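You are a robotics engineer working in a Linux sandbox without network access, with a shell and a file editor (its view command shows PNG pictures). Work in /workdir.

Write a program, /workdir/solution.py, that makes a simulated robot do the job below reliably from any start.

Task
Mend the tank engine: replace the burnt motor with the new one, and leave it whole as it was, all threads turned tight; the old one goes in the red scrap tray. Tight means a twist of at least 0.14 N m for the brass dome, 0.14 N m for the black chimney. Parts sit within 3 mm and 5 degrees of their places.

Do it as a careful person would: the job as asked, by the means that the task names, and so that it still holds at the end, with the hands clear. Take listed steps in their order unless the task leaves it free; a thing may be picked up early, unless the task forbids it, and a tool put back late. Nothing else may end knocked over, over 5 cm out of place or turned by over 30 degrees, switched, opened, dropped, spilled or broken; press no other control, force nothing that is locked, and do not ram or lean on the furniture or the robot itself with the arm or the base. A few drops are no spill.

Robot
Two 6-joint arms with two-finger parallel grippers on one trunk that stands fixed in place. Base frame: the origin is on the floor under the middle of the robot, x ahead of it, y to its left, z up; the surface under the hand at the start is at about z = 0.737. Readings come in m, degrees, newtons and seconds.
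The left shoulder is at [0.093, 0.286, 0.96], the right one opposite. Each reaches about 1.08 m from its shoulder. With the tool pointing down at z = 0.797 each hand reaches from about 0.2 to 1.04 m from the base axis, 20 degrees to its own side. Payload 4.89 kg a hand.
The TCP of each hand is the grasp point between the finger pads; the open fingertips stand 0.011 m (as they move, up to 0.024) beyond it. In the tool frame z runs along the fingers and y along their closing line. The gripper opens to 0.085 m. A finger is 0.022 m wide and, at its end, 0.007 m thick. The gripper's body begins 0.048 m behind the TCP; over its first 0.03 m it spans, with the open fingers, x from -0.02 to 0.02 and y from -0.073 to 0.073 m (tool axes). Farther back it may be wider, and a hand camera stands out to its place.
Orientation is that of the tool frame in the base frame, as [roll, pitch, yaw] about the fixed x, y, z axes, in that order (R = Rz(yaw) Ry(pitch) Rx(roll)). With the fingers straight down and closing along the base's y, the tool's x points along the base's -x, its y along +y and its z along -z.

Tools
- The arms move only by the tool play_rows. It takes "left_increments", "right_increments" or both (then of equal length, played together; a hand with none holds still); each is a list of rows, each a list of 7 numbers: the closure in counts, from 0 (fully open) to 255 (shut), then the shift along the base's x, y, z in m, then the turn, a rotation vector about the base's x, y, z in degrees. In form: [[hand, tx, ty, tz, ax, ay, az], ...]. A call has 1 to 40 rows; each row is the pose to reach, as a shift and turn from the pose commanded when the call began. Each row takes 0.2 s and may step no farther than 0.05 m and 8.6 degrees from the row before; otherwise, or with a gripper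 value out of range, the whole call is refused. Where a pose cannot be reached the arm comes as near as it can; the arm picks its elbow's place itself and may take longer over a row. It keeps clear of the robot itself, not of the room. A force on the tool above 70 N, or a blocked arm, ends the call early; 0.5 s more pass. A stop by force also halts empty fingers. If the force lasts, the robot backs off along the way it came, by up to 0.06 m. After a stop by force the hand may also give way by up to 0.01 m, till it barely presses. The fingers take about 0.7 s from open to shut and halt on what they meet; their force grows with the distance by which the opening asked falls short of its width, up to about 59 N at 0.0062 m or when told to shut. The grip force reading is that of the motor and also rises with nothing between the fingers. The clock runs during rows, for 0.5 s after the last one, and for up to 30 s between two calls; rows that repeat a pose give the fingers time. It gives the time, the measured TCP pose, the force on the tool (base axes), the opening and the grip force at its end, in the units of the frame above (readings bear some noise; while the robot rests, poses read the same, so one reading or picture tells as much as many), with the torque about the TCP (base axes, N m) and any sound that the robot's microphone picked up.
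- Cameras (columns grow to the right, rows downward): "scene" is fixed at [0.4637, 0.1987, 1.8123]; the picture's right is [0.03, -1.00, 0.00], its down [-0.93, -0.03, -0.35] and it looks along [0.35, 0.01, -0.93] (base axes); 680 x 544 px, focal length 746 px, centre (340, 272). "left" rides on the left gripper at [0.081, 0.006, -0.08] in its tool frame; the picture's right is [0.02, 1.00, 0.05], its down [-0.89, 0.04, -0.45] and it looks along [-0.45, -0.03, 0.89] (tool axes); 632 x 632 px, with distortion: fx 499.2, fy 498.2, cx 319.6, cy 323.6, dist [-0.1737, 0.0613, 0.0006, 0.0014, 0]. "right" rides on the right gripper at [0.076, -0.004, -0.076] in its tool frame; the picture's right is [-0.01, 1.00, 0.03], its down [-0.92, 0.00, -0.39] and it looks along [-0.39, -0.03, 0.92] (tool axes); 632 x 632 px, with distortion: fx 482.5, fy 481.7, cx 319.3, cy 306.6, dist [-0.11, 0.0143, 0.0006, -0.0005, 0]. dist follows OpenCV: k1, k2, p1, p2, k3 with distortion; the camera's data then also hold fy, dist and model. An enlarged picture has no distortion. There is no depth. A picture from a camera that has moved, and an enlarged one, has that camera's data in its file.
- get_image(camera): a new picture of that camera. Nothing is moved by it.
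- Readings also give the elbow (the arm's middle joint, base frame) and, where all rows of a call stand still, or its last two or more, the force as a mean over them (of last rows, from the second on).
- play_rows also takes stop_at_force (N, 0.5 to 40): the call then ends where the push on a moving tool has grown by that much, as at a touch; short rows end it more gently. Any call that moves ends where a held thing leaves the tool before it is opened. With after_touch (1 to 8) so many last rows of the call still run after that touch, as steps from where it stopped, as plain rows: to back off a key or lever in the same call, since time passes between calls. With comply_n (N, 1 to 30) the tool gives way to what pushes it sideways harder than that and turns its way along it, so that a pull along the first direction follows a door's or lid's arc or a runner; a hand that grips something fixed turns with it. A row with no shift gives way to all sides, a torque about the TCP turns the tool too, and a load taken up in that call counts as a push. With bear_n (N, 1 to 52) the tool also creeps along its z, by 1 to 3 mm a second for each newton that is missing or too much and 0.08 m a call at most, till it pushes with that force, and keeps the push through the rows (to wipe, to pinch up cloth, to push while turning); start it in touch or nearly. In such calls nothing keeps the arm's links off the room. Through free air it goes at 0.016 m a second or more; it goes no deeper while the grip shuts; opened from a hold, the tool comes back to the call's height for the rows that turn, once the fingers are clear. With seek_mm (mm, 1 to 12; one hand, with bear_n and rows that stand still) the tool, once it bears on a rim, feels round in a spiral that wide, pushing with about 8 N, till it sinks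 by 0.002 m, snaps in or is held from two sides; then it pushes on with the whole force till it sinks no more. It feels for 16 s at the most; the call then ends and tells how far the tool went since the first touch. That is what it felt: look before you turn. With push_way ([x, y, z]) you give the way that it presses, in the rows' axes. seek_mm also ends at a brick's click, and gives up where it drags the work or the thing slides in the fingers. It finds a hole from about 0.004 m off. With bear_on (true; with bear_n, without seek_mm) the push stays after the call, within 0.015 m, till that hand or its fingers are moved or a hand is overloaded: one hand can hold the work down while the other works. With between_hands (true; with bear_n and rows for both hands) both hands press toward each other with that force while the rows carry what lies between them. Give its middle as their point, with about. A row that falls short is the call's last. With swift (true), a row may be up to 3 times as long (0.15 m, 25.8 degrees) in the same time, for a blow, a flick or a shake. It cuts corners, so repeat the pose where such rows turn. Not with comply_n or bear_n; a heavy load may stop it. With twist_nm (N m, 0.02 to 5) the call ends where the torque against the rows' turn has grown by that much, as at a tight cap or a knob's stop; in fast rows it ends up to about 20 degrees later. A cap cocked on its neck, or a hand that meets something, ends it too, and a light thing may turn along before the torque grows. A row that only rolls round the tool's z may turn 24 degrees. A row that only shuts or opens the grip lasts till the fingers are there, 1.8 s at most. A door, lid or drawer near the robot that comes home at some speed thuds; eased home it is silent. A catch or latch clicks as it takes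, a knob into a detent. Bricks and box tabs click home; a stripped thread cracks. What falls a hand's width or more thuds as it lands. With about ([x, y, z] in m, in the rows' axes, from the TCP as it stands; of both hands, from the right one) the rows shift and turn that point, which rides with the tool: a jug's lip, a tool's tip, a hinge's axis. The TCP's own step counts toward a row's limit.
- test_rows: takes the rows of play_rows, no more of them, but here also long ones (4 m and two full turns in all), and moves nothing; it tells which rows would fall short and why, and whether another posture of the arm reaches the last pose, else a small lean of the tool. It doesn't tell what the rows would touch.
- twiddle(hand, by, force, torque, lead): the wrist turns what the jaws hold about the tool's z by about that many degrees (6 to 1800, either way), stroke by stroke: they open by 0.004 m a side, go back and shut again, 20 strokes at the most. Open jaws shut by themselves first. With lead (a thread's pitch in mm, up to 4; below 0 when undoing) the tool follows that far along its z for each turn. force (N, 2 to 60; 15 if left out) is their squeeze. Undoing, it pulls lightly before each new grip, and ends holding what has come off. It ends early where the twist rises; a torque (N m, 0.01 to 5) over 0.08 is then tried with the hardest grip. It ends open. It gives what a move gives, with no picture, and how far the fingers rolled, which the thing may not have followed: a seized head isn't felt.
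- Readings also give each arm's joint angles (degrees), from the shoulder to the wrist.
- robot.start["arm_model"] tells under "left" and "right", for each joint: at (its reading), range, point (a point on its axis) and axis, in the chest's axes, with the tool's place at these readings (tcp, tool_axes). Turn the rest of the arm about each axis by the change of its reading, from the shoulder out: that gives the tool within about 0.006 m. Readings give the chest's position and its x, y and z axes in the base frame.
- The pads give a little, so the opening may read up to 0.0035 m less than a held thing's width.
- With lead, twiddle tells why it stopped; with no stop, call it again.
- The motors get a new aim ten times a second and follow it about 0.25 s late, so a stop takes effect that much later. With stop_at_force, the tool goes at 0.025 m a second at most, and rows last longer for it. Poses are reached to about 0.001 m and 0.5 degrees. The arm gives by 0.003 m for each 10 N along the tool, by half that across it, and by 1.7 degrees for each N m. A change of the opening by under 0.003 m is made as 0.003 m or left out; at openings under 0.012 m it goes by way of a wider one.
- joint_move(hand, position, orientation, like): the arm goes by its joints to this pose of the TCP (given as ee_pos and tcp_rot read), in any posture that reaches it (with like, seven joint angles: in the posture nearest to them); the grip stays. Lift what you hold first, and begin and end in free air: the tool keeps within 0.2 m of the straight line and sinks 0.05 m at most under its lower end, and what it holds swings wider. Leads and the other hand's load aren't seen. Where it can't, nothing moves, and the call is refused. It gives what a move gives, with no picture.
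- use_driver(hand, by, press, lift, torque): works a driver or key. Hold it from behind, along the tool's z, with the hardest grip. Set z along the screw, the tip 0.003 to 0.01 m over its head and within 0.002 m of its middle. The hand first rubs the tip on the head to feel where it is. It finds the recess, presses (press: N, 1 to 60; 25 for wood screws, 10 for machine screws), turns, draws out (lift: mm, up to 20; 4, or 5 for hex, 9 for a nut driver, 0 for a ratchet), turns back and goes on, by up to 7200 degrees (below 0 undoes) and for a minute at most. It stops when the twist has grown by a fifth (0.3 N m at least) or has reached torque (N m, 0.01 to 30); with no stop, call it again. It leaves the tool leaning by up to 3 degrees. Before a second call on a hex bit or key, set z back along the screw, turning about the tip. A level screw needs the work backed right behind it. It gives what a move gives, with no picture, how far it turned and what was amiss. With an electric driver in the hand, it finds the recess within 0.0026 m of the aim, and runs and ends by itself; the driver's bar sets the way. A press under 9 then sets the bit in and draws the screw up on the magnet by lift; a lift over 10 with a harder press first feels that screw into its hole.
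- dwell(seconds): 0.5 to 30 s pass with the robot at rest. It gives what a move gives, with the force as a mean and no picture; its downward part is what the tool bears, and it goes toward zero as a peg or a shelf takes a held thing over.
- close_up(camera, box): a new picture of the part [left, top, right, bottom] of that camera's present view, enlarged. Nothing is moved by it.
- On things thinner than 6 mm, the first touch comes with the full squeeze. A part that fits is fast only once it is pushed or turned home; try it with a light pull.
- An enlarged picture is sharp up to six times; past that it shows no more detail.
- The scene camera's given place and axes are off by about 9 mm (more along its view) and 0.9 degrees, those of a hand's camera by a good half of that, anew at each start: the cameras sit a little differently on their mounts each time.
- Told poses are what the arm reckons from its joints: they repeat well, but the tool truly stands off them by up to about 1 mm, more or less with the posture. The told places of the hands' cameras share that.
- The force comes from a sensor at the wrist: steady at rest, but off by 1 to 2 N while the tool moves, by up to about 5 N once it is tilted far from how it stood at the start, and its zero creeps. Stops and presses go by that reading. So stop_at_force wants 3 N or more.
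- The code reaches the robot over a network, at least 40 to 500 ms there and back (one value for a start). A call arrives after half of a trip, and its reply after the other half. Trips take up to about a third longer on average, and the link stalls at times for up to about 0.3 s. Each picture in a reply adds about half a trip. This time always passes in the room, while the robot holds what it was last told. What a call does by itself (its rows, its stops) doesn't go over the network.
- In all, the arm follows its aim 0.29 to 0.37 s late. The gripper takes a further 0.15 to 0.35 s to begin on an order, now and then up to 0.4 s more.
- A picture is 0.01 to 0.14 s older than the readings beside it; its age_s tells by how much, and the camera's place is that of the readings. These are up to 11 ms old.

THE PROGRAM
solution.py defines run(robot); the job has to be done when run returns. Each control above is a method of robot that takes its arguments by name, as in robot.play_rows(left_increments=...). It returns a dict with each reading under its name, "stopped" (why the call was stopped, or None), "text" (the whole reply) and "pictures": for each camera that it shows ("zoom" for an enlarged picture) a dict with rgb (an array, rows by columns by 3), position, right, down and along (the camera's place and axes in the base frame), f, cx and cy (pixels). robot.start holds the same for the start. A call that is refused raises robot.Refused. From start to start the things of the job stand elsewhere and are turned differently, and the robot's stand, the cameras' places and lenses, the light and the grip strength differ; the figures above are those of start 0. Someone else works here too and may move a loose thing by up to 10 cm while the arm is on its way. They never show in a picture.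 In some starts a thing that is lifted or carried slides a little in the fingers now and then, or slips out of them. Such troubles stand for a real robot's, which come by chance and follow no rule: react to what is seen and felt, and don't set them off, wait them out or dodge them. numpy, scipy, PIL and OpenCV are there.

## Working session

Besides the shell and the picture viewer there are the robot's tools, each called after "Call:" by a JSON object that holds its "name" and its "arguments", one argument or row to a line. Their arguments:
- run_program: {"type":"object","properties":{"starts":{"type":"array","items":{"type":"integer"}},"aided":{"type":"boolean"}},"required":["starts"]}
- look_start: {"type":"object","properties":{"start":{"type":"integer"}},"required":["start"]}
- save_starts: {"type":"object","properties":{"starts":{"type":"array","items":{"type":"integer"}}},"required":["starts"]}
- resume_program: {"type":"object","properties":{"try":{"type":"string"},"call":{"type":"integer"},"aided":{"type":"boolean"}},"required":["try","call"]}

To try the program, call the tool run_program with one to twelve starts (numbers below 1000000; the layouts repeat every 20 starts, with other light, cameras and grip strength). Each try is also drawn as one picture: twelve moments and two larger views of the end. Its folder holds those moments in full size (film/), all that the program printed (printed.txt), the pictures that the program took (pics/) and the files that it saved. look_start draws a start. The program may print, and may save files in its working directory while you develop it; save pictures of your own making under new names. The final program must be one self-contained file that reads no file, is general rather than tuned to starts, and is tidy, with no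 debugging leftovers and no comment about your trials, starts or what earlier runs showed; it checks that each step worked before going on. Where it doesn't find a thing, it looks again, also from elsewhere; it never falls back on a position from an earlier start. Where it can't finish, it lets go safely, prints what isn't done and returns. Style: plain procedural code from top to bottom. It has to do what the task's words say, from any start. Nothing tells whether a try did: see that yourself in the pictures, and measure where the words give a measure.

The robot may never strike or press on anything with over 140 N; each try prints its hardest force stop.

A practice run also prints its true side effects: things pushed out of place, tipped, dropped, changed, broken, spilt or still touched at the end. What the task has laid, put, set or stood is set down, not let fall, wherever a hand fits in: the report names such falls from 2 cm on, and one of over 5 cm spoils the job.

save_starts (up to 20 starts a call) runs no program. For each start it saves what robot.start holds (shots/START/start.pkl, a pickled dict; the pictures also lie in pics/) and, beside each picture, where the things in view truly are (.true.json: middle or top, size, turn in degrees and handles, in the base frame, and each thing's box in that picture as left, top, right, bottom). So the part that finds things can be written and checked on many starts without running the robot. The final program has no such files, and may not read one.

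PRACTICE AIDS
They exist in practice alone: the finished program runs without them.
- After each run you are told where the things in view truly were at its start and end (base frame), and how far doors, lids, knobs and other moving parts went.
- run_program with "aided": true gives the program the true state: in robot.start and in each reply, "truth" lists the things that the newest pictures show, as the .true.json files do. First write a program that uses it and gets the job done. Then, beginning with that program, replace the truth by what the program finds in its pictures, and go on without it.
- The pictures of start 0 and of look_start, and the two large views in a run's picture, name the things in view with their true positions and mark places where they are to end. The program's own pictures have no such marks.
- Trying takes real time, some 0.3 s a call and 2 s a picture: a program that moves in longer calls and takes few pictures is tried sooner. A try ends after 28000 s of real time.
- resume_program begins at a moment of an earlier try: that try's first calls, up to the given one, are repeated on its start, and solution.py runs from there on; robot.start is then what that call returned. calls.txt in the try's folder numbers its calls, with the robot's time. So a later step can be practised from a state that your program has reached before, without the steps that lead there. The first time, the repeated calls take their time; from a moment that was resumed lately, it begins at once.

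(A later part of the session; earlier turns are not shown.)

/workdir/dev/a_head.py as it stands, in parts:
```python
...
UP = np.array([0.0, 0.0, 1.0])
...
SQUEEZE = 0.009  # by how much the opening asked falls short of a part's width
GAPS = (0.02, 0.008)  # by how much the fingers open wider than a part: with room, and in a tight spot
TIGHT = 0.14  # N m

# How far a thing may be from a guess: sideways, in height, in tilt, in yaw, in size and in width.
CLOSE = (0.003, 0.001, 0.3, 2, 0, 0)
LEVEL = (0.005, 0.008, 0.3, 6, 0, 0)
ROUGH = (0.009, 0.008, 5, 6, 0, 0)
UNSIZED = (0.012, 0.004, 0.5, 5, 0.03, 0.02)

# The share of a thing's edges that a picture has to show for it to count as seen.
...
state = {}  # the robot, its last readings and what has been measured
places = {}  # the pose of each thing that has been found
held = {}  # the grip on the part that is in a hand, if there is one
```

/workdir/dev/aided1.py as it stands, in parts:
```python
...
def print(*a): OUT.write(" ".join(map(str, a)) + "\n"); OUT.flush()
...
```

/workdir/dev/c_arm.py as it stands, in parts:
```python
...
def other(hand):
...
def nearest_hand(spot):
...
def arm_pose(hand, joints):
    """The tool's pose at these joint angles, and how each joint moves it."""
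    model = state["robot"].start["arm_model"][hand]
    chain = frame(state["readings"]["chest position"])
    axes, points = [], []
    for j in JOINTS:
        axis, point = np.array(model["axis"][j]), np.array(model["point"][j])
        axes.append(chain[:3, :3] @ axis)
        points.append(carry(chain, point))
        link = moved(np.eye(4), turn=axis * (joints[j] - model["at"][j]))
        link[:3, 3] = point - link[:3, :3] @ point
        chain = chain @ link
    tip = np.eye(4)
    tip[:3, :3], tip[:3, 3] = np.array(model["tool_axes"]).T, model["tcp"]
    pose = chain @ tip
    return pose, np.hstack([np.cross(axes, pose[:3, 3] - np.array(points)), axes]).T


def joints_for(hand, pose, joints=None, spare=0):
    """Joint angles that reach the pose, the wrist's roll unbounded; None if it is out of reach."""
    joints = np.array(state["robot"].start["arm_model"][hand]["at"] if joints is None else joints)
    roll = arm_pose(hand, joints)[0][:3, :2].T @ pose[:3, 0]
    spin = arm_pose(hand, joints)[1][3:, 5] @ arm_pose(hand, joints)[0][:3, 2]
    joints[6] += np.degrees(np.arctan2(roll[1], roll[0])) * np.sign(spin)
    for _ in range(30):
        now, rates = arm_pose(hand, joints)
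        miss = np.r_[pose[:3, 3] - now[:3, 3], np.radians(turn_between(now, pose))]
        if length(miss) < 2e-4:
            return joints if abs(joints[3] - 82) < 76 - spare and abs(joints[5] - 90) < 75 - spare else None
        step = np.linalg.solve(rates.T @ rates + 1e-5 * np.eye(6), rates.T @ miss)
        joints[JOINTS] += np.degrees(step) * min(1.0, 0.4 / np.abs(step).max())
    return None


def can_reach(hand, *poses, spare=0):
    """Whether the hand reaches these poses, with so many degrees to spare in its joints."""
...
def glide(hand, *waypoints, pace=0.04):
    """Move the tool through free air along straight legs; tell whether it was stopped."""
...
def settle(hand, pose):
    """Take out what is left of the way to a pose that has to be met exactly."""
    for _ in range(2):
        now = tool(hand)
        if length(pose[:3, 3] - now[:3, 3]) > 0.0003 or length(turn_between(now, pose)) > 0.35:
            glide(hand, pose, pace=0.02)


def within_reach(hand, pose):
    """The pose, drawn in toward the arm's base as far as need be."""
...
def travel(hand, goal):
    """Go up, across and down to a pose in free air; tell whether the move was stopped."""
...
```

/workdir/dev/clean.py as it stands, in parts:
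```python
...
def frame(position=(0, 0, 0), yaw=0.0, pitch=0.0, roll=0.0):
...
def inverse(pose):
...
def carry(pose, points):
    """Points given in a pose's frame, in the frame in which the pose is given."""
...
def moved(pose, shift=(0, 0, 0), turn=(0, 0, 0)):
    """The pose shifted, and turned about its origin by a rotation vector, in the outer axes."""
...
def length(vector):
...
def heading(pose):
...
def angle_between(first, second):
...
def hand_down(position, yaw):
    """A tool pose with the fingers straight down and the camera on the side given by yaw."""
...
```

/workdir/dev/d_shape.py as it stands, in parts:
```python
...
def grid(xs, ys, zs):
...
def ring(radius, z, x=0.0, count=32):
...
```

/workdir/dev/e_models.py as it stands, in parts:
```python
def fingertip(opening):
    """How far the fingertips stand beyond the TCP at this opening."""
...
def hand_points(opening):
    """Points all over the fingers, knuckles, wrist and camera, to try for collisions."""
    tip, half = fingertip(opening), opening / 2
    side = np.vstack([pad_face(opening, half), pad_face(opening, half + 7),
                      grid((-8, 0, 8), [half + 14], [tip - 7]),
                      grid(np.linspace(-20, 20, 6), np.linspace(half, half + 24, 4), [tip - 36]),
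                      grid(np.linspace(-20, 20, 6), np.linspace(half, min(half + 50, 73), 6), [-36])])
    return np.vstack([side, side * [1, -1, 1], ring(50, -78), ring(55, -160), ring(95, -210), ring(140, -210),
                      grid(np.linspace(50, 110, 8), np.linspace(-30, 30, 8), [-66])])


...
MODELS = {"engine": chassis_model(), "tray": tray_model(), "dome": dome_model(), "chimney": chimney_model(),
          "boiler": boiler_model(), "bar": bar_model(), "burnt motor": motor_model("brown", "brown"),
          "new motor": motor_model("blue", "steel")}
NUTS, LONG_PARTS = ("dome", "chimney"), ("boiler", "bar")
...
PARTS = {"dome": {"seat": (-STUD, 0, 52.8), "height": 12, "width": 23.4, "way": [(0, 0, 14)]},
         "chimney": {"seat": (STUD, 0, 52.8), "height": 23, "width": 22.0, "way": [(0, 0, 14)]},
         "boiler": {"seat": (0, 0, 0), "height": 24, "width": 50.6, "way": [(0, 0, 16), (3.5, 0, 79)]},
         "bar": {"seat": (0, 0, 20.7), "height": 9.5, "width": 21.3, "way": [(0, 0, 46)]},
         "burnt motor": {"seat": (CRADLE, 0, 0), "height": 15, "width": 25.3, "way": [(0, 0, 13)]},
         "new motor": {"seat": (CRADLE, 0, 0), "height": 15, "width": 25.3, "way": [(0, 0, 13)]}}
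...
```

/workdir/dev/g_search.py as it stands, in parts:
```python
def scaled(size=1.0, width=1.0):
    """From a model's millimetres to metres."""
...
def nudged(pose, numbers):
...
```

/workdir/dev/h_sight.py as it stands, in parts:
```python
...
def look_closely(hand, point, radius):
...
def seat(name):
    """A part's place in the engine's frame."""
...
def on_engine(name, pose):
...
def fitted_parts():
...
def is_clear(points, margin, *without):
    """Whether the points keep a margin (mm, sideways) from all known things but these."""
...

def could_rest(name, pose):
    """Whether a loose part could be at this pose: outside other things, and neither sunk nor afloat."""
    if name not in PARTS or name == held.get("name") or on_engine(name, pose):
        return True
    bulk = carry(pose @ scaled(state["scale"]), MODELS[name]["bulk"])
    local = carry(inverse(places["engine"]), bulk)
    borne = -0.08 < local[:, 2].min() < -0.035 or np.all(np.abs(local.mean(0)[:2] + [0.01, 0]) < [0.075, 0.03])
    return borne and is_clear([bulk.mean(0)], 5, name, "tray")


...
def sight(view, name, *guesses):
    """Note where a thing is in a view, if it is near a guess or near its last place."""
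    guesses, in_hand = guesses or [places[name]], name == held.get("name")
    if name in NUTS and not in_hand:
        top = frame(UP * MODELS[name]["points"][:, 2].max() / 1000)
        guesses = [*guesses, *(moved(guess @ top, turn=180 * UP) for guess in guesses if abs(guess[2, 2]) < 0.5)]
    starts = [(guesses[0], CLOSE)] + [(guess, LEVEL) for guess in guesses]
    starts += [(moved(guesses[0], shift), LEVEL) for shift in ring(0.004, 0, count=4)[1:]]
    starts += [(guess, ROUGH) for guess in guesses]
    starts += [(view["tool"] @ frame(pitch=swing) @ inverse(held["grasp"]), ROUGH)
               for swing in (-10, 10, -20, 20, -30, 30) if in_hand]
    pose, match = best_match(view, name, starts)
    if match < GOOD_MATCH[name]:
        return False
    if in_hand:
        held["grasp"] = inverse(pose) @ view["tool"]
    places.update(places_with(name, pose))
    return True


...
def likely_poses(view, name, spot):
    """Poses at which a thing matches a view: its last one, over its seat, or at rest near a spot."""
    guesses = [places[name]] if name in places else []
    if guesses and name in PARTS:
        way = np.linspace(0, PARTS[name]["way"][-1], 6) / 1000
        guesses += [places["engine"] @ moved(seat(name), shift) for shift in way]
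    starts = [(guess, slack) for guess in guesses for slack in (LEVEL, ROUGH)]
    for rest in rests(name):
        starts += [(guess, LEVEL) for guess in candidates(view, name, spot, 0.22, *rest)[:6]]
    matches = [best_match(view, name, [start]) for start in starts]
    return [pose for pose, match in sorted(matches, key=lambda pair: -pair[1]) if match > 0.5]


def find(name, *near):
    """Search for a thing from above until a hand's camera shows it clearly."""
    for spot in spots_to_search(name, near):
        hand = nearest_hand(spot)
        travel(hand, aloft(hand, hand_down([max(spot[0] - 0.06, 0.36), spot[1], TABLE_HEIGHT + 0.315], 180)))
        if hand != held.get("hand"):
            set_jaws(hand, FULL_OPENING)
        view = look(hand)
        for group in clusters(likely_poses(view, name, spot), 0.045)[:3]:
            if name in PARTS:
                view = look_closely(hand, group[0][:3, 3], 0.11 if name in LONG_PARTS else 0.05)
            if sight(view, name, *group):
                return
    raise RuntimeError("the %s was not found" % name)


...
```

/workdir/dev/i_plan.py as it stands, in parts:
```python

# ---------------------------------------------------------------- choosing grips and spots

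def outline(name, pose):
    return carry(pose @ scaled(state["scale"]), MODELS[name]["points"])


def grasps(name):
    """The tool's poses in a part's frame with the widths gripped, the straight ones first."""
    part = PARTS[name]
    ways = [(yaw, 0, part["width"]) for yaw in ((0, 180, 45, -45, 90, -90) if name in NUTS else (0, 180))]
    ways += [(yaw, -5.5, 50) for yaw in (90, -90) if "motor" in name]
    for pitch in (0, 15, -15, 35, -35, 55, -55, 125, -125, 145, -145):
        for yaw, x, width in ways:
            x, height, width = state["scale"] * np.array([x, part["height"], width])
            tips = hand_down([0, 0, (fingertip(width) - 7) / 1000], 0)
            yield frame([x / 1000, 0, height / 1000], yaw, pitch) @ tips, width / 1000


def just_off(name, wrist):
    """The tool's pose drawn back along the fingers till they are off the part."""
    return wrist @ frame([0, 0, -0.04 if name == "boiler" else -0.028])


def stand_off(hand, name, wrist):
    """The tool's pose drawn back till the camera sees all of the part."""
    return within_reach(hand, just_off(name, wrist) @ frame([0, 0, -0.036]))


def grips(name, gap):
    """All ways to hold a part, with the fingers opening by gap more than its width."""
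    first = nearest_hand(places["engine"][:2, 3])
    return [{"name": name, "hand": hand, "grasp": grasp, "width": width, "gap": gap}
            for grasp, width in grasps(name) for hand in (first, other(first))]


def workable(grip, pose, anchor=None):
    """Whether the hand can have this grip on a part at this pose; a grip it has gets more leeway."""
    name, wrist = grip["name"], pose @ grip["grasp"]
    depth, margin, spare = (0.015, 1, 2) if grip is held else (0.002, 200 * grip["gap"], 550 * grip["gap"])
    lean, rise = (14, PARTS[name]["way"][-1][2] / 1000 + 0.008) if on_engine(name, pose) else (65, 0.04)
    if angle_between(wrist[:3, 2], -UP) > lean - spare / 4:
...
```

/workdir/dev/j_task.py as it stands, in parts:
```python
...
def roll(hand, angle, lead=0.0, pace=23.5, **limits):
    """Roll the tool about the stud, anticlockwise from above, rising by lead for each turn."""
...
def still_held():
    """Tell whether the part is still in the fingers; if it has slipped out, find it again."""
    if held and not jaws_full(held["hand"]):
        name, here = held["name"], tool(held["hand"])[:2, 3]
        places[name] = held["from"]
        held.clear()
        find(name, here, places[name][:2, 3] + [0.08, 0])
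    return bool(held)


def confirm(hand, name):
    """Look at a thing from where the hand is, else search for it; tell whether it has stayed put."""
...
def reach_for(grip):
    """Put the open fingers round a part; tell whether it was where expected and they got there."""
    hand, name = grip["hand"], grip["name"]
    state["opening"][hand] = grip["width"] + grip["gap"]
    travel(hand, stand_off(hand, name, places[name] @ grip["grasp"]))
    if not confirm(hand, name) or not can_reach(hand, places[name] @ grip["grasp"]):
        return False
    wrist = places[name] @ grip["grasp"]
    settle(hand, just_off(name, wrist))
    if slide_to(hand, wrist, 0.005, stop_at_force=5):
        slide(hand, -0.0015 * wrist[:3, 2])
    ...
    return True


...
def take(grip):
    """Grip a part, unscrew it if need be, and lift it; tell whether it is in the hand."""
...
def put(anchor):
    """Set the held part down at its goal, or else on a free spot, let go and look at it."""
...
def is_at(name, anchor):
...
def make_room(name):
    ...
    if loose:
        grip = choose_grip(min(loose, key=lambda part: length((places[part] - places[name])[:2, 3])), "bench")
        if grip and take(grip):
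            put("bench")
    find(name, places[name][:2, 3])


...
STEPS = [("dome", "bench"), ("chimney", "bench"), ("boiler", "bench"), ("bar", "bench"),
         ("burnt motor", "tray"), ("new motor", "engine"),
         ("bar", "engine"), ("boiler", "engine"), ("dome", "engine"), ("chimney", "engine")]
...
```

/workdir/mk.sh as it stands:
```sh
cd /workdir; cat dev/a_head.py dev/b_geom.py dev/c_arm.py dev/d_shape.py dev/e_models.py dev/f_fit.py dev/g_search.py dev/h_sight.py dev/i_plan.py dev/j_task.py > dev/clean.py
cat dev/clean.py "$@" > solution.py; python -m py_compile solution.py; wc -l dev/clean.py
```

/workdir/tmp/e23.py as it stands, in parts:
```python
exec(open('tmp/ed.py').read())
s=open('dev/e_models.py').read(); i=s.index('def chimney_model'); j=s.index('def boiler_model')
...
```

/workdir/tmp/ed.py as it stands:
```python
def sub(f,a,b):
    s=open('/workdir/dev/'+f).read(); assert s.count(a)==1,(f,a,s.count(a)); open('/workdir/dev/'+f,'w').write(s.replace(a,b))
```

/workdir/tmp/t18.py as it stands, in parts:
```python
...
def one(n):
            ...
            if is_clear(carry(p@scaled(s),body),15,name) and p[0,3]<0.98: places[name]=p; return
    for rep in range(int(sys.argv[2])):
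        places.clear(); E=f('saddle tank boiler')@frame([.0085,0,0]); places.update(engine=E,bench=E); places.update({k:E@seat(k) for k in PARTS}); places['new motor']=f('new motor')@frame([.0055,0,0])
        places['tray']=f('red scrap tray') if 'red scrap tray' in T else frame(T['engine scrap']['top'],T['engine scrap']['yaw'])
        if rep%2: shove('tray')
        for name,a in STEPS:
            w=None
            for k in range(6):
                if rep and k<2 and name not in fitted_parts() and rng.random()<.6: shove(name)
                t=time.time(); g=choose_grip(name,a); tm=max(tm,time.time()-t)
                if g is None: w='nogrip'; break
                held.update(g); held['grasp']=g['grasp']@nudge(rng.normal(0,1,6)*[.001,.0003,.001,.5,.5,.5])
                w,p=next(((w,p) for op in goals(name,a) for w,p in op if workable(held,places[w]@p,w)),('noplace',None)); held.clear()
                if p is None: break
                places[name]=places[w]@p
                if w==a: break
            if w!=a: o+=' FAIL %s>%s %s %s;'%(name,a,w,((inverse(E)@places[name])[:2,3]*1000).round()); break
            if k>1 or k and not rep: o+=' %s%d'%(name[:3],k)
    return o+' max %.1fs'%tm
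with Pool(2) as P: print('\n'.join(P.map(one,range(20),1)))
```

```bash
cd /workdir && cat > tmp/e24.py <<'E'
exec(open('tmp/ed.py').read())
sub('h_sight.py','''    if name in NUTS and not in_hand:
        top = frame(UP * MODELS[name]["points"][:, 2].max() / 1000)
        guesses = [*guesses, *(moved(guess @ top, turn=180 * UP) for guess in guesses if abs(guess[2, 2]) < 0.5)]
''','')
sub('h_sight.py','if match > 0.5]','if match > 0.45]')
sub('h_sight.py','''                view = look_closely(hand, group[0][:3, 3], 0.11 if name in LONG_PARTS else 0.05)
''','''                middle = bulk(name, group[0]).mean(0)
                view = look_closely(hand, middle, 0.11 if name in LONG_PARTS else 0.05)
                group.append(frame(middle, 180) @ frame(-middle) @ group[0])
''')
sub('h_sight.py','''def could_rest(name, pose):''','''def bulk(name, pose):
    """Points that fill a thing's bounding box."""
    return carry(pose @ scaled(state["scale"]), MODELS[name]["bulk"])


def could_rest(name, pose):''')
sub('h_sight.py','''    bulk = carry(pose @ scaled(state["scale"]), MODELS[name]["bulk"])
    local = carry(inverse(places["engine"]), bulk)
''','''    local = bulk(name, inverse(places["engine"]) @ pose)
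''')
sub('h_sight.py','is_clear([bulk.mean(0)], 5','is_clear([bulk(name, pose).mean(0)], 5')
open('dev/i_plan.py','w').write('''

# ---------------------------------------------------------------- choosing grips and spots

def outline(name, pose):
    return carry(pose @ scaled(state["scale"]), MODELS[name]["points"])


def pinches(name):
    """Where the jaws can close on a part: (frame whose y is the closing line, width), in mm."""
    height, width, top = PARTS[name]["height"], PARTS[name]["width"], MODELS[name]["points"][:, 2].max()
    ways = [(frame(height * UP, yaw), width) for yaw in ((0, 180, 45, -45, 90, -90) if name in NUTS else (0, 180))]
    if "motor" in name:
        return ways + [(frame([-5.5, 0, height], yaw), 50) for yaw in (90, -90)]
    return ways + [(frame(top / 2 * UP, yaw, roll=90), top) for yaw in (0, 180)] + \\
                  [(frame(top / 2 * UP, yaw, roll=-90), top) for yaw in (0, 180)]


def grasps(name):
    """The tool's poses in a part's frame with the widths gripped, the straight ones first."""
    for pitch in (0, 15, -15, 35, -35, 55, -55, 90, -90, 125, -125, 145, -145):
        for pinch, width in pinches(name):
            pinch[:3, 3] *= state["scale"] / 1000
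            tips = hand_down(UP * (fingertip(width * state["scale"]) - 7) / 1000, 0)
            yield pinch @ frame(pitch=pitch) @ tips, width * state["scale"] / 1000


def just_off(name, wrist):
    """The tool's pose drawn back along the fingers till they are off the part."""
    return wrist @ frame([0, 0, -0.04 if name == "boiler" else -0.028])


def stand_off(hand, name, wrist):
    """The tool's pose drawn back till the camera sees all of the part."""
    return within_reach(hand, just_off(name, wrist) @ frame([0, 0, -0.036]))


def grips(name, leeway):
    """All ways to hold a part."""
    first = nearest_hand(places["engine"][:2, 3])
    return [{"name": name, "hand": hand, "grasp": grasp, "width": width, **leeway,
             "points": carry(scaled(), hand_points(1000 * (width + leeway["gap"])))}
            for grasp, width in grasps(name) for hand in (first, other(first))]


def workable(grip, pose, anchor=None):
    """Whether the hand can have this grip on a part at this pose, and come and go."""
    hand, name, wrist = grip["hand"], grip["name"], pose @ grip["grasp"]
    lean, rise = (14, PARTS[name]["way"][-1][2] / 1000 + 0.008) if on_engine(name, pose) else (65, 0.04)

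    def is_free(tool_pose):
        return is_clear(carry(tool_pose, grip["points"]), grip["margin"], name, "tray" if anchor == "tray" else name)

    return (angle_between(wrist[:3, 2], -UP) < lean - grip["spare"] / 4
            and carry(wrist, grip["points"])[:, 2].min() > outline(name, pose)[:, 2].min() - grip["depth"]
            and is_free(wrist) and is_free(just_off(name, wrist))
            and can_reach(hand, wrist, just_off(name, wrist), moved(wrist, rise * UP), spare=grip["spare"])
            and is_free(stand_off(hand, name, wrist)))


def serves(grip, options):
    return any(workable(grip, places[anchor] @ pose, anchor) for anchor, pose in options)


def free_spots(name, **tilt):
    """Poses on the board and the table in front of the engine at which a part can wait."""
    if name in LONG_PARTS:
        spots = np.vstack([grid((-10, -200, 180), [y], [-63]) for y in (-215, -305)])
    else:
        xs = (-42, 45, -130, 135, -215, 220)
        spots = np.vstack([grid(xs, [-92], [-50]), grid(xs, (-180, -260), [-63])])
    hand = nearest_hand(places["tray" if name == "burnt motor" else "engine"][:2, 3])
    options = []
    for spot in carry(scaled(state["scale"]), spots):
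        if can_reach(hand, places["bench"] @ hand_down(spot + 0.1 * UP, -90)):
            for yaw in heading(seat(name)) + np.array([0, -90, 90, 180]):
                pose = frame(spot - UP * outline(name, frame(**tilt))[:, 2].min(), yaw, **tilt)
                if is_clear(bulk(name, places["bench"] @ pose), 35, name):
                    options.append(("bench", pose))
    return options


def final_poses(name, anchor):
    if anchor == "bench":
        return free_spots(name)
    if anchor == "engine":
        yaws = (0, 60, -60) if name in NUTS else (0, 180) if name == "bar" else (0,)
        return [(anchor, seat(name) @ frame(yaw=yaw)) for yaw in yaws]
    yaws = heading(places["bench"]) - heading(places["tray"]) + np.array([0, -45, 45, -90, 90, -135, 135, 180])
    return [(anchor, frame(0.004 * UP, yaw) @ frame([0.005, 0, 0])) for yaw in yaws]


def goals(name, anchor):
    """Lists of (anchor, pose in its frame): a part's goal, then spots ever more new grips away from it.

    A nut may be laid down on the way. A long part that lies on its side is set down tilted so
    far that it settles upright.
    """
    options = final_poses(name, anchor)
    yield options
    spots = [] if anchor == "bench" else free_spots(name)
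    for turn in range(3):
        if name in NUTS and turn == (anchor != "bench"):
            spots += free_spots(name, pitch=90)[:32] + free_spots(name, pitch=-90)[:32]
        onward = [grip for grip in grips(name, ROOMY) if serves(grip, options)]
        leads = [any(serves(grip, [spot]) for grip in onward) for spot in spots]
        options = [spot for spot, lead in zip(spots, leads) if lead]
        spots = [spot for spot, lead in zip(spots, leads) if not lead]
        yield options
    yield spots
    if name in LONG_PARTS:
        yield free_spots(name, roll=PARTS[name]["settles"]) + free_spots(name, roll=-PARTS[name]["settles"])


def choose_grip(name, anchor):
    """A grip that can take a part from where it is to its goal, or else nearer to it; None if none can."""
    for leeway in (ROOMY, CRAMPED):
        possible = [grip for grip in grips(name, leeway) if workable(grip, places[name])]
        for options in goals(name, anchor) if possible else []:
            for grip in possible:
                if serves(grip, options):
                    return {**grip, **UNDER_WAY}
    return None
''')
sub('a_head.py','''GAPS = (0.02, 0.008)  # by how much the fingers open wider than a part: with room, and in a tight spot
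TIGHT = 0.14  # N m
''','''TIGHT = 0.14  # N m

# A grip's leeway: how much wider than the part the fingers open, the margin round the hand (mm),
# the degrees to spare in the joints, and how far below the part the hand may seem to be.
ROOMY = {"gap": 0.02, "margin": 4, "spare": 11, "depth": 0.002}
CRAMPED = {"gap": 0.008, "margin": 1, "spare": 4, "depth": 0.004}
UNDER_WAY = {"margin": 0, "spare": 2, "depth": 0.015}
''')
sub('e_models.py','"way": [(0, 0, 16), (3.5, 0, 79)]}','"way": [(0, 0, 16), (3.5, 0, 79)], "settles": 32}')
sub('e_models.py','"way": [(0, 0, 46)]}','"way": [(0, 0, 46)], "settles": 45}')
sub('c_arm.py','''    """Take out what is left of the way to a pose that has to be met exactly."""
''','''    """Go to a pose that has to be met exactly; tell whether the move was stopped."""
''')
sub('c_arm.py','''            glide(hand, pose, pace=0.02)
''','''            if glide(hand, pose, pace=0.02):
                return True
    return False
''')
sub('j_task.py','''    travel(hand, stand_off(hand, name, places[name] @ grip["grasp"]))
    if not confirm(hand, name) or not can_reach(hand, places[name] @ grip["grasp"]):
        return False
    wrist = places[name] @ grip["grasp"]
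    settle(hand, just_off(name, wrist))
''','''    if travel(hand, stand_off(hand, name, places[name] @ grip["grasp"])) or not confirm(hand, name):
        return False
    wrist = places[name] @ grip["grasp"]
    if not workable(grip, places[name]) or settle(hand, just_off(name, wrist)):
        return False
''')
sub('j_task.py','find(name, here, places[name][:2, 3] + [0.08, 0])','find(name, here, places["engine"][:2, 3] + [0.18, 0])')
E
python tmp/e24.py; sh mk.sh; sed -i 's/@nudge(rng.normal(0,1,6)\*\[.001,.0003,.001,.5,.5,.5\])/@nudged(np.eye(4),rng.normal(0,1,6)*[.001,.0003,.001,.5,.5,.5])/' tmp/t18.py; time python tmp/t18.py 0 3 | tr '\n' '|'
cat > tmp/t26.py <<'E'
# planner Monte Carlo with fallen parts
s=open('tmp/t18.py').read(); i=s.index("    for rep in range"); exec(s[:i]+'''
    for rep in range(int(sys.argv[2])):
        places.clear(); E=f('saddle tank boiler')@frame([.0085,0,0]); places.update(engine=E,bench=E); places.update({k:E@seat(k) for k in PARTS}); places['new motor']=f('new motor')@frame([.0055,0,0])
        places['tray']=f('red scrap tray') if 'red scrap tray' in T else frame(T['engine scrap']['top'],T['engine scrap']['yaw'])
        stop=rng.choice([0,1,8,9,0,1,8,9,2,3,4,5,6,7])
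        for i,(name,a) in enumerate(STEPS[:stop+1]):
            if i==stop:
                while True:
                    tilt=rng.choice([0,92,92,92,180 if name=='chimney' else 92]) if name in NUTS else rng.choice([0,90,-90])
                    A=frame(yaw=rng.uniform(0,360),**{'pitch' if name in NUTS else 'roll':tilt})
                    p=E@moved(A,[rng.normal(0,.07),rng.normal(-.06,.07),-.05-outline(name,A)[:,2].min()])
                    if is_clear(np.vstack([outline(name,p),bulk(name,p).mean(0)]+[bulk(name,p)]*(name not in NUTS)),0,name): break
                places[name]=p; d=inverse(E)@p; desc='%s>%s(%.0f %.0f y%.0f t%d)'%(name,a,*(bulk(name,d).mean(0)[:2]*1000),heading(d),tilt)
            w=None
            for k in range(7):
                t=time.time(); g=choose_grip(name,a); tm=max(tm,time.time()-t)
                if g is None: w='nogrip'; break
                held.update(g); held['grasp']=g['grasp']@nudged(np.eye(4),rng.normal(0,1,6)*[.001,.0003,.001,.5,.5,.5])
                w,p=next(((w,p) for op in goals(name,a) for w,p in op if workable(held,places[w]@p,w)),('noplace',None)); held.clear()
                if p is None: break
                if 0.3<p[2,2]<0.9: p=frame([*p[:2,3],-.063],heading(p)); w='tilted'
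                elif p[2,2]<0.3: p=frame(p[:3,3],np.degrees(np.arctan2(p[1,2],p[0,2])),92); w='lying'
                places[name]=places.get(w,E)@p
                if w==a: break
            if w!=a: o+='\\\\n   FAIL %s %s k%d;'%(desc if i==stop else name,w,k); break
            if i==stop: o+=' %d'%k
    return o+' max %.1fs'%tm
''')
with Pool(2) as P: print('\n'.join(P.map(one,range(20),1)).replace('\\n','\n'))
E
time python tmp/t26.py 0 5
```

```text
1406 dev/clean.py
 0 max 1.4s| 1 bur1 max 1.2s| 2 bur1 max 1.9s| 3 bur1 max 1.8s| 4 bur1 max 1.4s| 5 bur1 max 2.0s| 6 bur1 max 1.2s| 7 bur1 max 1.1s| 8 bur1 max 1.3s| 9 bur1 max 1.3s|10 bur1 max 1.3s|11 bur1 max 0.9s|12 bur1 max 1.9s|13 bur1 new2 max 1.2s|14 bur1 max 2.2s|15 max 0.7s|16 bur1 max 1.3s|17 bur1 max 1.1s|18 bur1 max 1.1s|19 bur2 max 1.6s| 0 1
   FAIL chimney>bench(-82 62 y146 t0) nogrip k0; 1
   FAIL chimney>bench(-9 -96 y-93 t92) nogrip k0; 0 max 2.0s
 1 2 1 0 0 0 max 2.8s
 2 1 0 2
   FAIL bar>bench(-17 47 y5 t0) nogrip k0; 1 max 2.9s
 3
   FAIL new motor>engine(-20 -134 y-114 t-90) nogrip k0; 0
   FAIL chimney>engine(34 112 y71 t0) nogrip k0; 1 0 max 2.3s
 4
   FAIL burnt motor>tray(5 -133 y178 t-90) nogrip k0;
   FAIL bar>engine(-83 75 y-178 t90) nogrip k0; 0 0 1 max 3.7s
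 5
   FAIL bar>bench(-24 -128 y82 t-90) nogrip k0; 0 1 2 0 max 2.8s
 6
   FAIL dome>engine(57 -56 y15 t92) nogrip k0; 0
   FAIL burnt motor>tray(-144 -180 y-110 t-90) nogrip k0;
   FAIL chimney>engine(26 -51 y134 t180) nogrip k0;
   FAIL chimney>bench(6 69 y-72 t92) nogrip k0; max 8.2s
 7 1 0 0 0
   FAIL dome>engine(24 82 y10 t0) nogrip k0; max 2.2s
 8 0 1 1
   FAIL new motor>engine(70 55 y-140 t-90) nogrip k0; 0 max 2.0s
 9 1 0 0 1 0 max 2.0s
10
   FAIL burnt motor>tray(-2 -59 y94 t90) nogrip k0;
   FAIL chimney>engine(14 72 y-39 t92) nogrip k0; 1 0 1 max 2.1s
11 0
   FAIL chimney>engine(36 -50 y-102 t92) nogrip k0; 1
   FAIL boiler>engine(-30 -131 y-160 t0) nogrip k0; 0 max 2.1s
12 1 1 0 2 1 max 3.1s
13
   FAIL bar>engine(125 -76 y-161 t90) nogrip k0; 0 0 1 1 max 2.0s
14 1 0 2
   FAIL bar>engine(38 90 y-156 t0) nogrip k0;
   FAIL new motor>engine(45 69 y-174 t-90) nogrip k0; max 2.9s
15 1 1 0 0
   FAIL new motor>engine(-64 -52 y174 t90) nogrip k0; max 2.2s
16 1 0
   FAIL bar>bench(-8 -97 y-99 t-90) nogrip k0; 1
   FAIL burnt motor>tray(-7 -92 y93 t90) nogrip k0; max 2.1s
17
   FAIL burnt motor>tray(-161 70 y144 t-90) nogrip k0;
   FAIL bar>bench(42 -124 y-138 t-90) nogrip k0; 1 1 0 max 3.1s
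18
   FAIL bar>engine(-40 -132 y-153 t90) nogrip k0;
   FAIL bar>bench(49 -119 y-180 t0) nogrip k0;
   FAIL bar>engine(-151 -94 y-153 t90) nogrip k0;
   FAIL dome>engine(-92 68 y-86 t92) nogrip k0; 0 max 1.8s
19
   FAIL boiler>bench(-144 -101 y-16 t90) nogrip k0;
   FAIL bar>engine(-133 -108 y-112 t90) nogrip k0; 1
   FAIL chimney>bench(-16 -81 y8 t0) nogrip k0; 1 max 1.8s
real	2m37.685s
user	5m6.592s
sys	0m0.103s

real	3m8.533s
user	6m2.796s
sys	0m0.107s
```

```bash
cd /workdir && cat > tmp/e25.py <<'E'
exec(open('tmp/ed.py').read())
sub('e_models.py',' ring(95, -210), ring(140, -210),',' ring(45, -240),')
sub('c_arm.py','''    """The tool's pose at these joint angles, and how each joint moves it."""''','''    """The tool's pose at these joint angles, how each joint moves it, and where the joints are."""''')
sub('c_arm.py','''axes]).T
''','''axes]).T, np.array(points)
''')
sub('c_arm.py','now, rates = arm_pose(hand, joints)','now, rates, _ = arm_pose(hand, joints)')
sub('c_arm.py','''    roll = arm_pose(hand, joints)[0][:3, :2].T @ pose[:3, 0]
    spin = arm_pose(hand, joints)[1][3:, 5] @ arm_pose(hand, joints)[0][:3, 2]
    joints[6] += np.degrees(np.arctan2(roll[1], roll[0])) * np.sign(spin)
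''','''    now, rates, _ = arm_pose(hand, joints)
    joints[6] += heading(inverse(now) @ pose) * np.sign(rates[3:, 5] @ now[:3, 2])
''')
sub('i_plan.py','''    return (angle_between(wrist[:3, 2], -UP) < lean - grip["spare"] / 4
            and carry(wrist, grip["points"])[:, 2].min() > outline(name, pose)[:, 2].min() - grip["depth"]
            and is_free(wrist) and is_free(just_off(name, wrist))
            and can_reach(hand, wrist, just_off(name, wrist), moved(wrist, rise * UP), spare=grip["spare"])
            and is_free(stand_off(hand, name, wrist)))
''','''    return (angle_between(wrist[:3, 2], -UP) < lean - grip["spare"] / 4
            and carry(wrist, grip["points"])[:, 2].min() > outline(name, pose)[:, 2].min() - grip["depth"]
            and is_free(wrist) and is_free(just_off(name, wrist))
            and can_reach(hand, wrist, just_off(name, wrist), moved(wrist, rise * UP), spare=grip["spare"])
            and is_free(stand_off(hand, name, wrist)) and arm_is_clear(hand, wrist, 2 * grip["margin"]))
''')
sub('i_plan.py','''def workable(grip''','''def arm_is_clear(hand, pose, margin):
    """Whether the joints behind a leaning hand keep this margin (mm) from the table and all on it."""
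    undersides = arm_pose(hand, joints_for(hand, pose))[2][3:5] - UP * (45 + margin) / 1000
    return undersides[:, 2].min() > places["bench"][2, 3] - 0.04 and is_clear(undersides, 45 + margin)


def workable(grip''')
sub('i_plan.py','''    if anchor == "bench":
        return free_spots(name)
''','''    if anchor == "bench":
        return free_spots(name)
    if anchor == "aside":
        return [spot for spot in free_spots(name) if length((places["bench"] @ spot[1] - places[name])[:2, 3]) > 0.17]
''')
sub('i_plan.py','''    spots = [] if anchor == "bench" else free_spots(name)
    for turn in range(3):
        if name in NUTS and turn == (anchor != "bench"):
            spots += free_spots(name, pitch=90)[:32] + free_spots(name, pitch=-90)[:32]
''','''    spots = free_spots(name)
    if name in NUTS:
        spots += free_spots(name, pitch=90)[:32] + free_spots(name, pitch=-90)[:32]
    for _ in range(3):
''')
sub('j_task.py','''[:2, 3])), "bench")
        if grip and take(grip):
            put("bench")''','''[:2, 3])), "aside")
        if grip and take(grip):
            put("aside")''')
E
python tmp/e25.py; sh mk.sh; python - <<'E'
s=open('/workdir/tmp/t26.py').read()
s=s.replace("""                if g is None: w='nogrip'; break
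""","""                if g is None:
                    w='nogrip'; nb=min([part for part in PARTS if part not in (name, *fitted_parts()) and not is_at(part, "tray")] or [name],key=lambda part: length((places[part] - places[name])[:2, 3]))
                    g=k<3 and nb!=name and choose_grip(nb,'aside')
                    if not g: break
                    places[nb]=E@next(p for op in goals(nb,'aside') for w_,p in op if workable(g,E@p)); continue
""")
open('/workdir/tmp/t26.py','w').write(s)
E
time python tmp/t26.py 0 5
```

```text
1413 dev/clean.py
 0 1
   FAIL chimney>bench(-82 62 y146 t0) nogrip k3; 1 2
   FAIL chimney>engine(-20 55 y2 t0) nogrip k0; max 2.6s
 1 1
   FAIL boiler>engine(-196 -2 y-98 t90) nogrip k3; 1
   FAIL dome>engine(36 -51 y124 t92) nogrip k3;
   FAIL bar>bench(-175 152 y-26 t90) nogrip k3; max 3.0s
 2 1 0 2
   FAIL bar>bench(-17 47 y5 t0) nogrip k3; 1 max 3.1s
 3 4
   FAIL bar>bench(39 -142 y-172 t90) nogrip k3; 1 0
   FAIL dome>bench(-1 -45 y-31 t92) nogrip k3; max 2.9s
 4 3
   FAIL chimney>bench(-17 -69 y167 t180) nogrip k3; 2 0
   FAIL bar>engine(-54 69 y170 t90) nogrip k3; max 13.1s
 5
   FAIL bar>bench(-24 -128 y82 t-90) nogrip k3; 0 1 2 0 max 3.2s
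 6 2 0
   FAIL chimney>engine(-72 90 y-45 t92) nogrip k0; 0 1 max 3.4s
 7 1 1 2 0 0 max 3.4s
 8 0 1 1
   FAIL new motor>engine(-105 -108 y-103 t90) nogrip k3; 3 max 2.9s
 9 1 4
   FAIL burnt motor>tray(-78 95 y-58 t90) nogrip k3; 0 0 max 2.7s
10
   FAIL burnt motor>tray(-2 -59 y94 t90) nogrip k3; 2 2 0 1 max 3.2s
11 0 2 1 2
   FAIL bar>engine(-77 -114 y-32 t90) nogrip k3; max 3.3s
12 1 1 0 2 1 max 3.1s
13
   FAIL bar>engine(125 -76 y-161 t90) nogrip k3; 0 0 1 1 max 2.0s
14 1 0 2 0
   FAIL new motor>engine(-54 -127 y-176 t90) nogrip k3; max 3.1s
15 1 0 0
   FAIL boiler>bench(56 72 y179 t90) nogrip k3; 1 max 2.3s
16 1 0
   FAIL bar>bench(-8 -97 y-99 t-90) nogrip k3; 1
   FAIL burnt motor>tray(-7 -92 y93 t90) nogrip k3; max 2.7s
17
   FAIL burnt motor>tray(-161 70 y144 t-90) nogrip k3;
   FAIL bar>bench(42 -124 y-138 t-90) nogrip k3; 1 1 0 max 3.8s
18 1
   FAIL bar>bench(107 -21 y80 t-90) nogrip k3;
   FAIL bar>engine(-151 -94 y-153 t90) nogrip k3; 3 2 max 3.4s
19
   FAIL boiler>bench(-144 -101 y-16 t90) nogrip k3;
   FAIL bar>engine(-133 -108 y-112 t90) nogrip k3; 1 1 0 max 2.4s
real	5m37.740s
user	11m0.531s
sys	0m0.120s
```

```bash
cd /workdir && cat > tmp/e26.py <<'E'
exec(open('tmp/ed.py').read())
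sub('e_models.py','ring(50, -78), ring(55, -160), ring(45, -240),','ring(43, -78), ring(48, -160), ring(48, -240),')
sub('e_models.py','"settles": 45','"settles": 50')
sub('h_sight.py','''    if name in NUTS:
        fallen = [frame(yaw=yaw, pitch=92) for yaw in yaws] + [frame(pitch=180)]
''','''    if name in NUTS:
        fallen = [frame(yaw=yaw, roll=93) for yaw in yaws] + [frame(roll=180)]
''')
s=open('dev/i_plan.py').read(); i=s.index('def pinches'); j=s.index('def grasps')
s=s[:i]+'''def pinches(name):
    """Where the jaws can close on a part: (frame whose y is the closing line, width), in mm."""
    height, width, top = PARTS[name]["height"], PARTS[name]["width"], MODELS[name]["points"][:, 2].max()
    for yaw in (0, 180, 45, -45, 90, -90) if name in NUTS else (0, 180):
        yield frame(height * UP, yaw), width
    for turn in (90, -90):
        if "motor" in name:
            yield frame([-5.5, 0, height], turn), 50
        else:
            for yaw in (0, 180):
                yield frame(top / 2 * UP, roll=turn) @ frame(4 * UP * (name == "bar"), yaw), top


'''+s[j:]
open('dev/i_plan.py','w').write(s)
sub('i_plan.py','def free_spots(name, **tilt):','def free_spots(name, roll=0):')
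sub('i_plan.py','''    options = []
    for spot in carry(scaled(state["scale"]), spots):''','''    rise = 0.006 * (roll % 90 != 0) - outline(name, frame(roll=roll))[:, 2].min()
    options = []
    for spot in carry(scaled(state["scale"]), spots):''')
sub('i_plan.py','frame(spot - UP * outline(name, frame(**tilt))[:, 2].min(), yaw, **tilt)','frame(spot + rise * UP, yaw, roll=roll)')
sub('i_plan.py','''    if name in NUTS:
        spots += free_spots(name, pitch=90)[:32] + free_spots(name, pitch=-90)[:32]
''','''    if name not in LONG_PARTS:
        spots += free_spots(name, 90)[:32] + free_spots(name, -90)[:32]
''')
sub('i_plan.py','''A nut may be laid down on the way. A long part that lies on its side is set down tilted so
    far that it settles upright.''','''A small part may be laid on its side on the way. A long one that has fallen on its side is
    set down tilted so far that it settles upright.''')
sub('i_plan.py','free_spots(name, roll=PARTS[name]["settles"]) + free_spots(name, roll=-PARTS[name]["settles"])','free_spots(name, PARTS[name]["settles"]) + free_spots(name, -PARTS[name]["settles"])')
E
python tmp/e26.py; sh mk.sh; python - <<'E'
s=open('/workdir/tmp/t26.py').read()
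s=s.replace("**{'pitch' if name in NUTS else 'roll':tilt}","roll=tilt").replace("frame(p[:3,3],np.degrees(np.arctan2(p[1,2],p[0,2])),92)","frame(p[:3,3],np.degrees(np.arctan2(p[1,2],p[0,2]))+90,roll=92) if name in NUTS else p")
open('/workdir/tmp/t26.py','w').write(s)
E
time python tmp/t26.py 0 4
```

```text
1417 dev/clean.py
 0 2 0 0 2 max 3.7s
 1 2 0 1 1 max 3.3s
 2 1 0 2
   FAIL bar>bench(-17 47 y5 t0) nogrip k3; max 8.3s
 3 2 2 0 1 max 2.6s
 4 1
   FAIL chimney>engine(-72 -48 y-148 t0) nogrip k0; 2 2 max 3.2s
 5 1 1 0 3 max 3.4s
 6 1 1
   FAIL chimney>engine(-47 89 y135 t92) nogrip k0; 0 max 1.5s
 7 1 1 2 0 max 3.4s
 8 0 1 1 2 max 2.9s
 9 2 2
   FAIL burnt motor>tray(-47 67 y70 t-90) nogrip k3; 1 max 13.0s
10
   FAIL burnt motor>tray(-2 -59 y94 t90) nogrip k3; 1 1 0 max 1.6s
11 0 2 1 1 max 3.4s
12 1 1 0
   FAIL dome>engine(-61 -46 y-156 t92) nogrip k3; max 2.8s
13 1 1 1 1 max 3.3s
14 1 0 2 0 max 3.2s
15 1 0 1 1 max 3.5s
16 2
   FAIL boiler>engine(95 125 y-175 t90) nogrip k3; 1 2 max 3.2s
17
   FAIL burnt motor>tray(-161 70 y144 t-90) nogrip k3; 1 1 0 max 2.9s
18 1
   FAIL bar>bench(107 -21 y80 t-90) nogrip k3; 1 2 max 3.1s
19
   FAIL boiler>bench(-144 -101 y-16 t90) nogrip k3; 1 1
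   FAIL bar>bench(-9 -83 y-31 t90) nogrip k0; max 2.4s
real	4m15.314s
user	8m13.292s
sys	0m0.132s
```

```bash
cd /workdir && python tmp/t18.py 1 2 | tr '\n' '|'; sh mk.sh dev/z_log.py dev/z_slip.py
```

```text
 0 max 0.4s| 1 max 0.6s| 2 bur1 max 2.8s| 3 bur1 max 2.3s| 4 max 0.7s| 5 bur1 max 2.7s| 6 max 0.5s| 7 max 0.4s| 8 max 0.4s| 9 max 0.4s|10 max 0.6s|11 max 1.2s|12 bur1 max 2.2s|13 bur1 max 2.5s|14 bur1 max 2.6s|15 max 0.6s|16 max 1.2s|17 bur1 max 2.5s|18 max 1.1s|19 max 0.7s|1417 dev/clean.py
```

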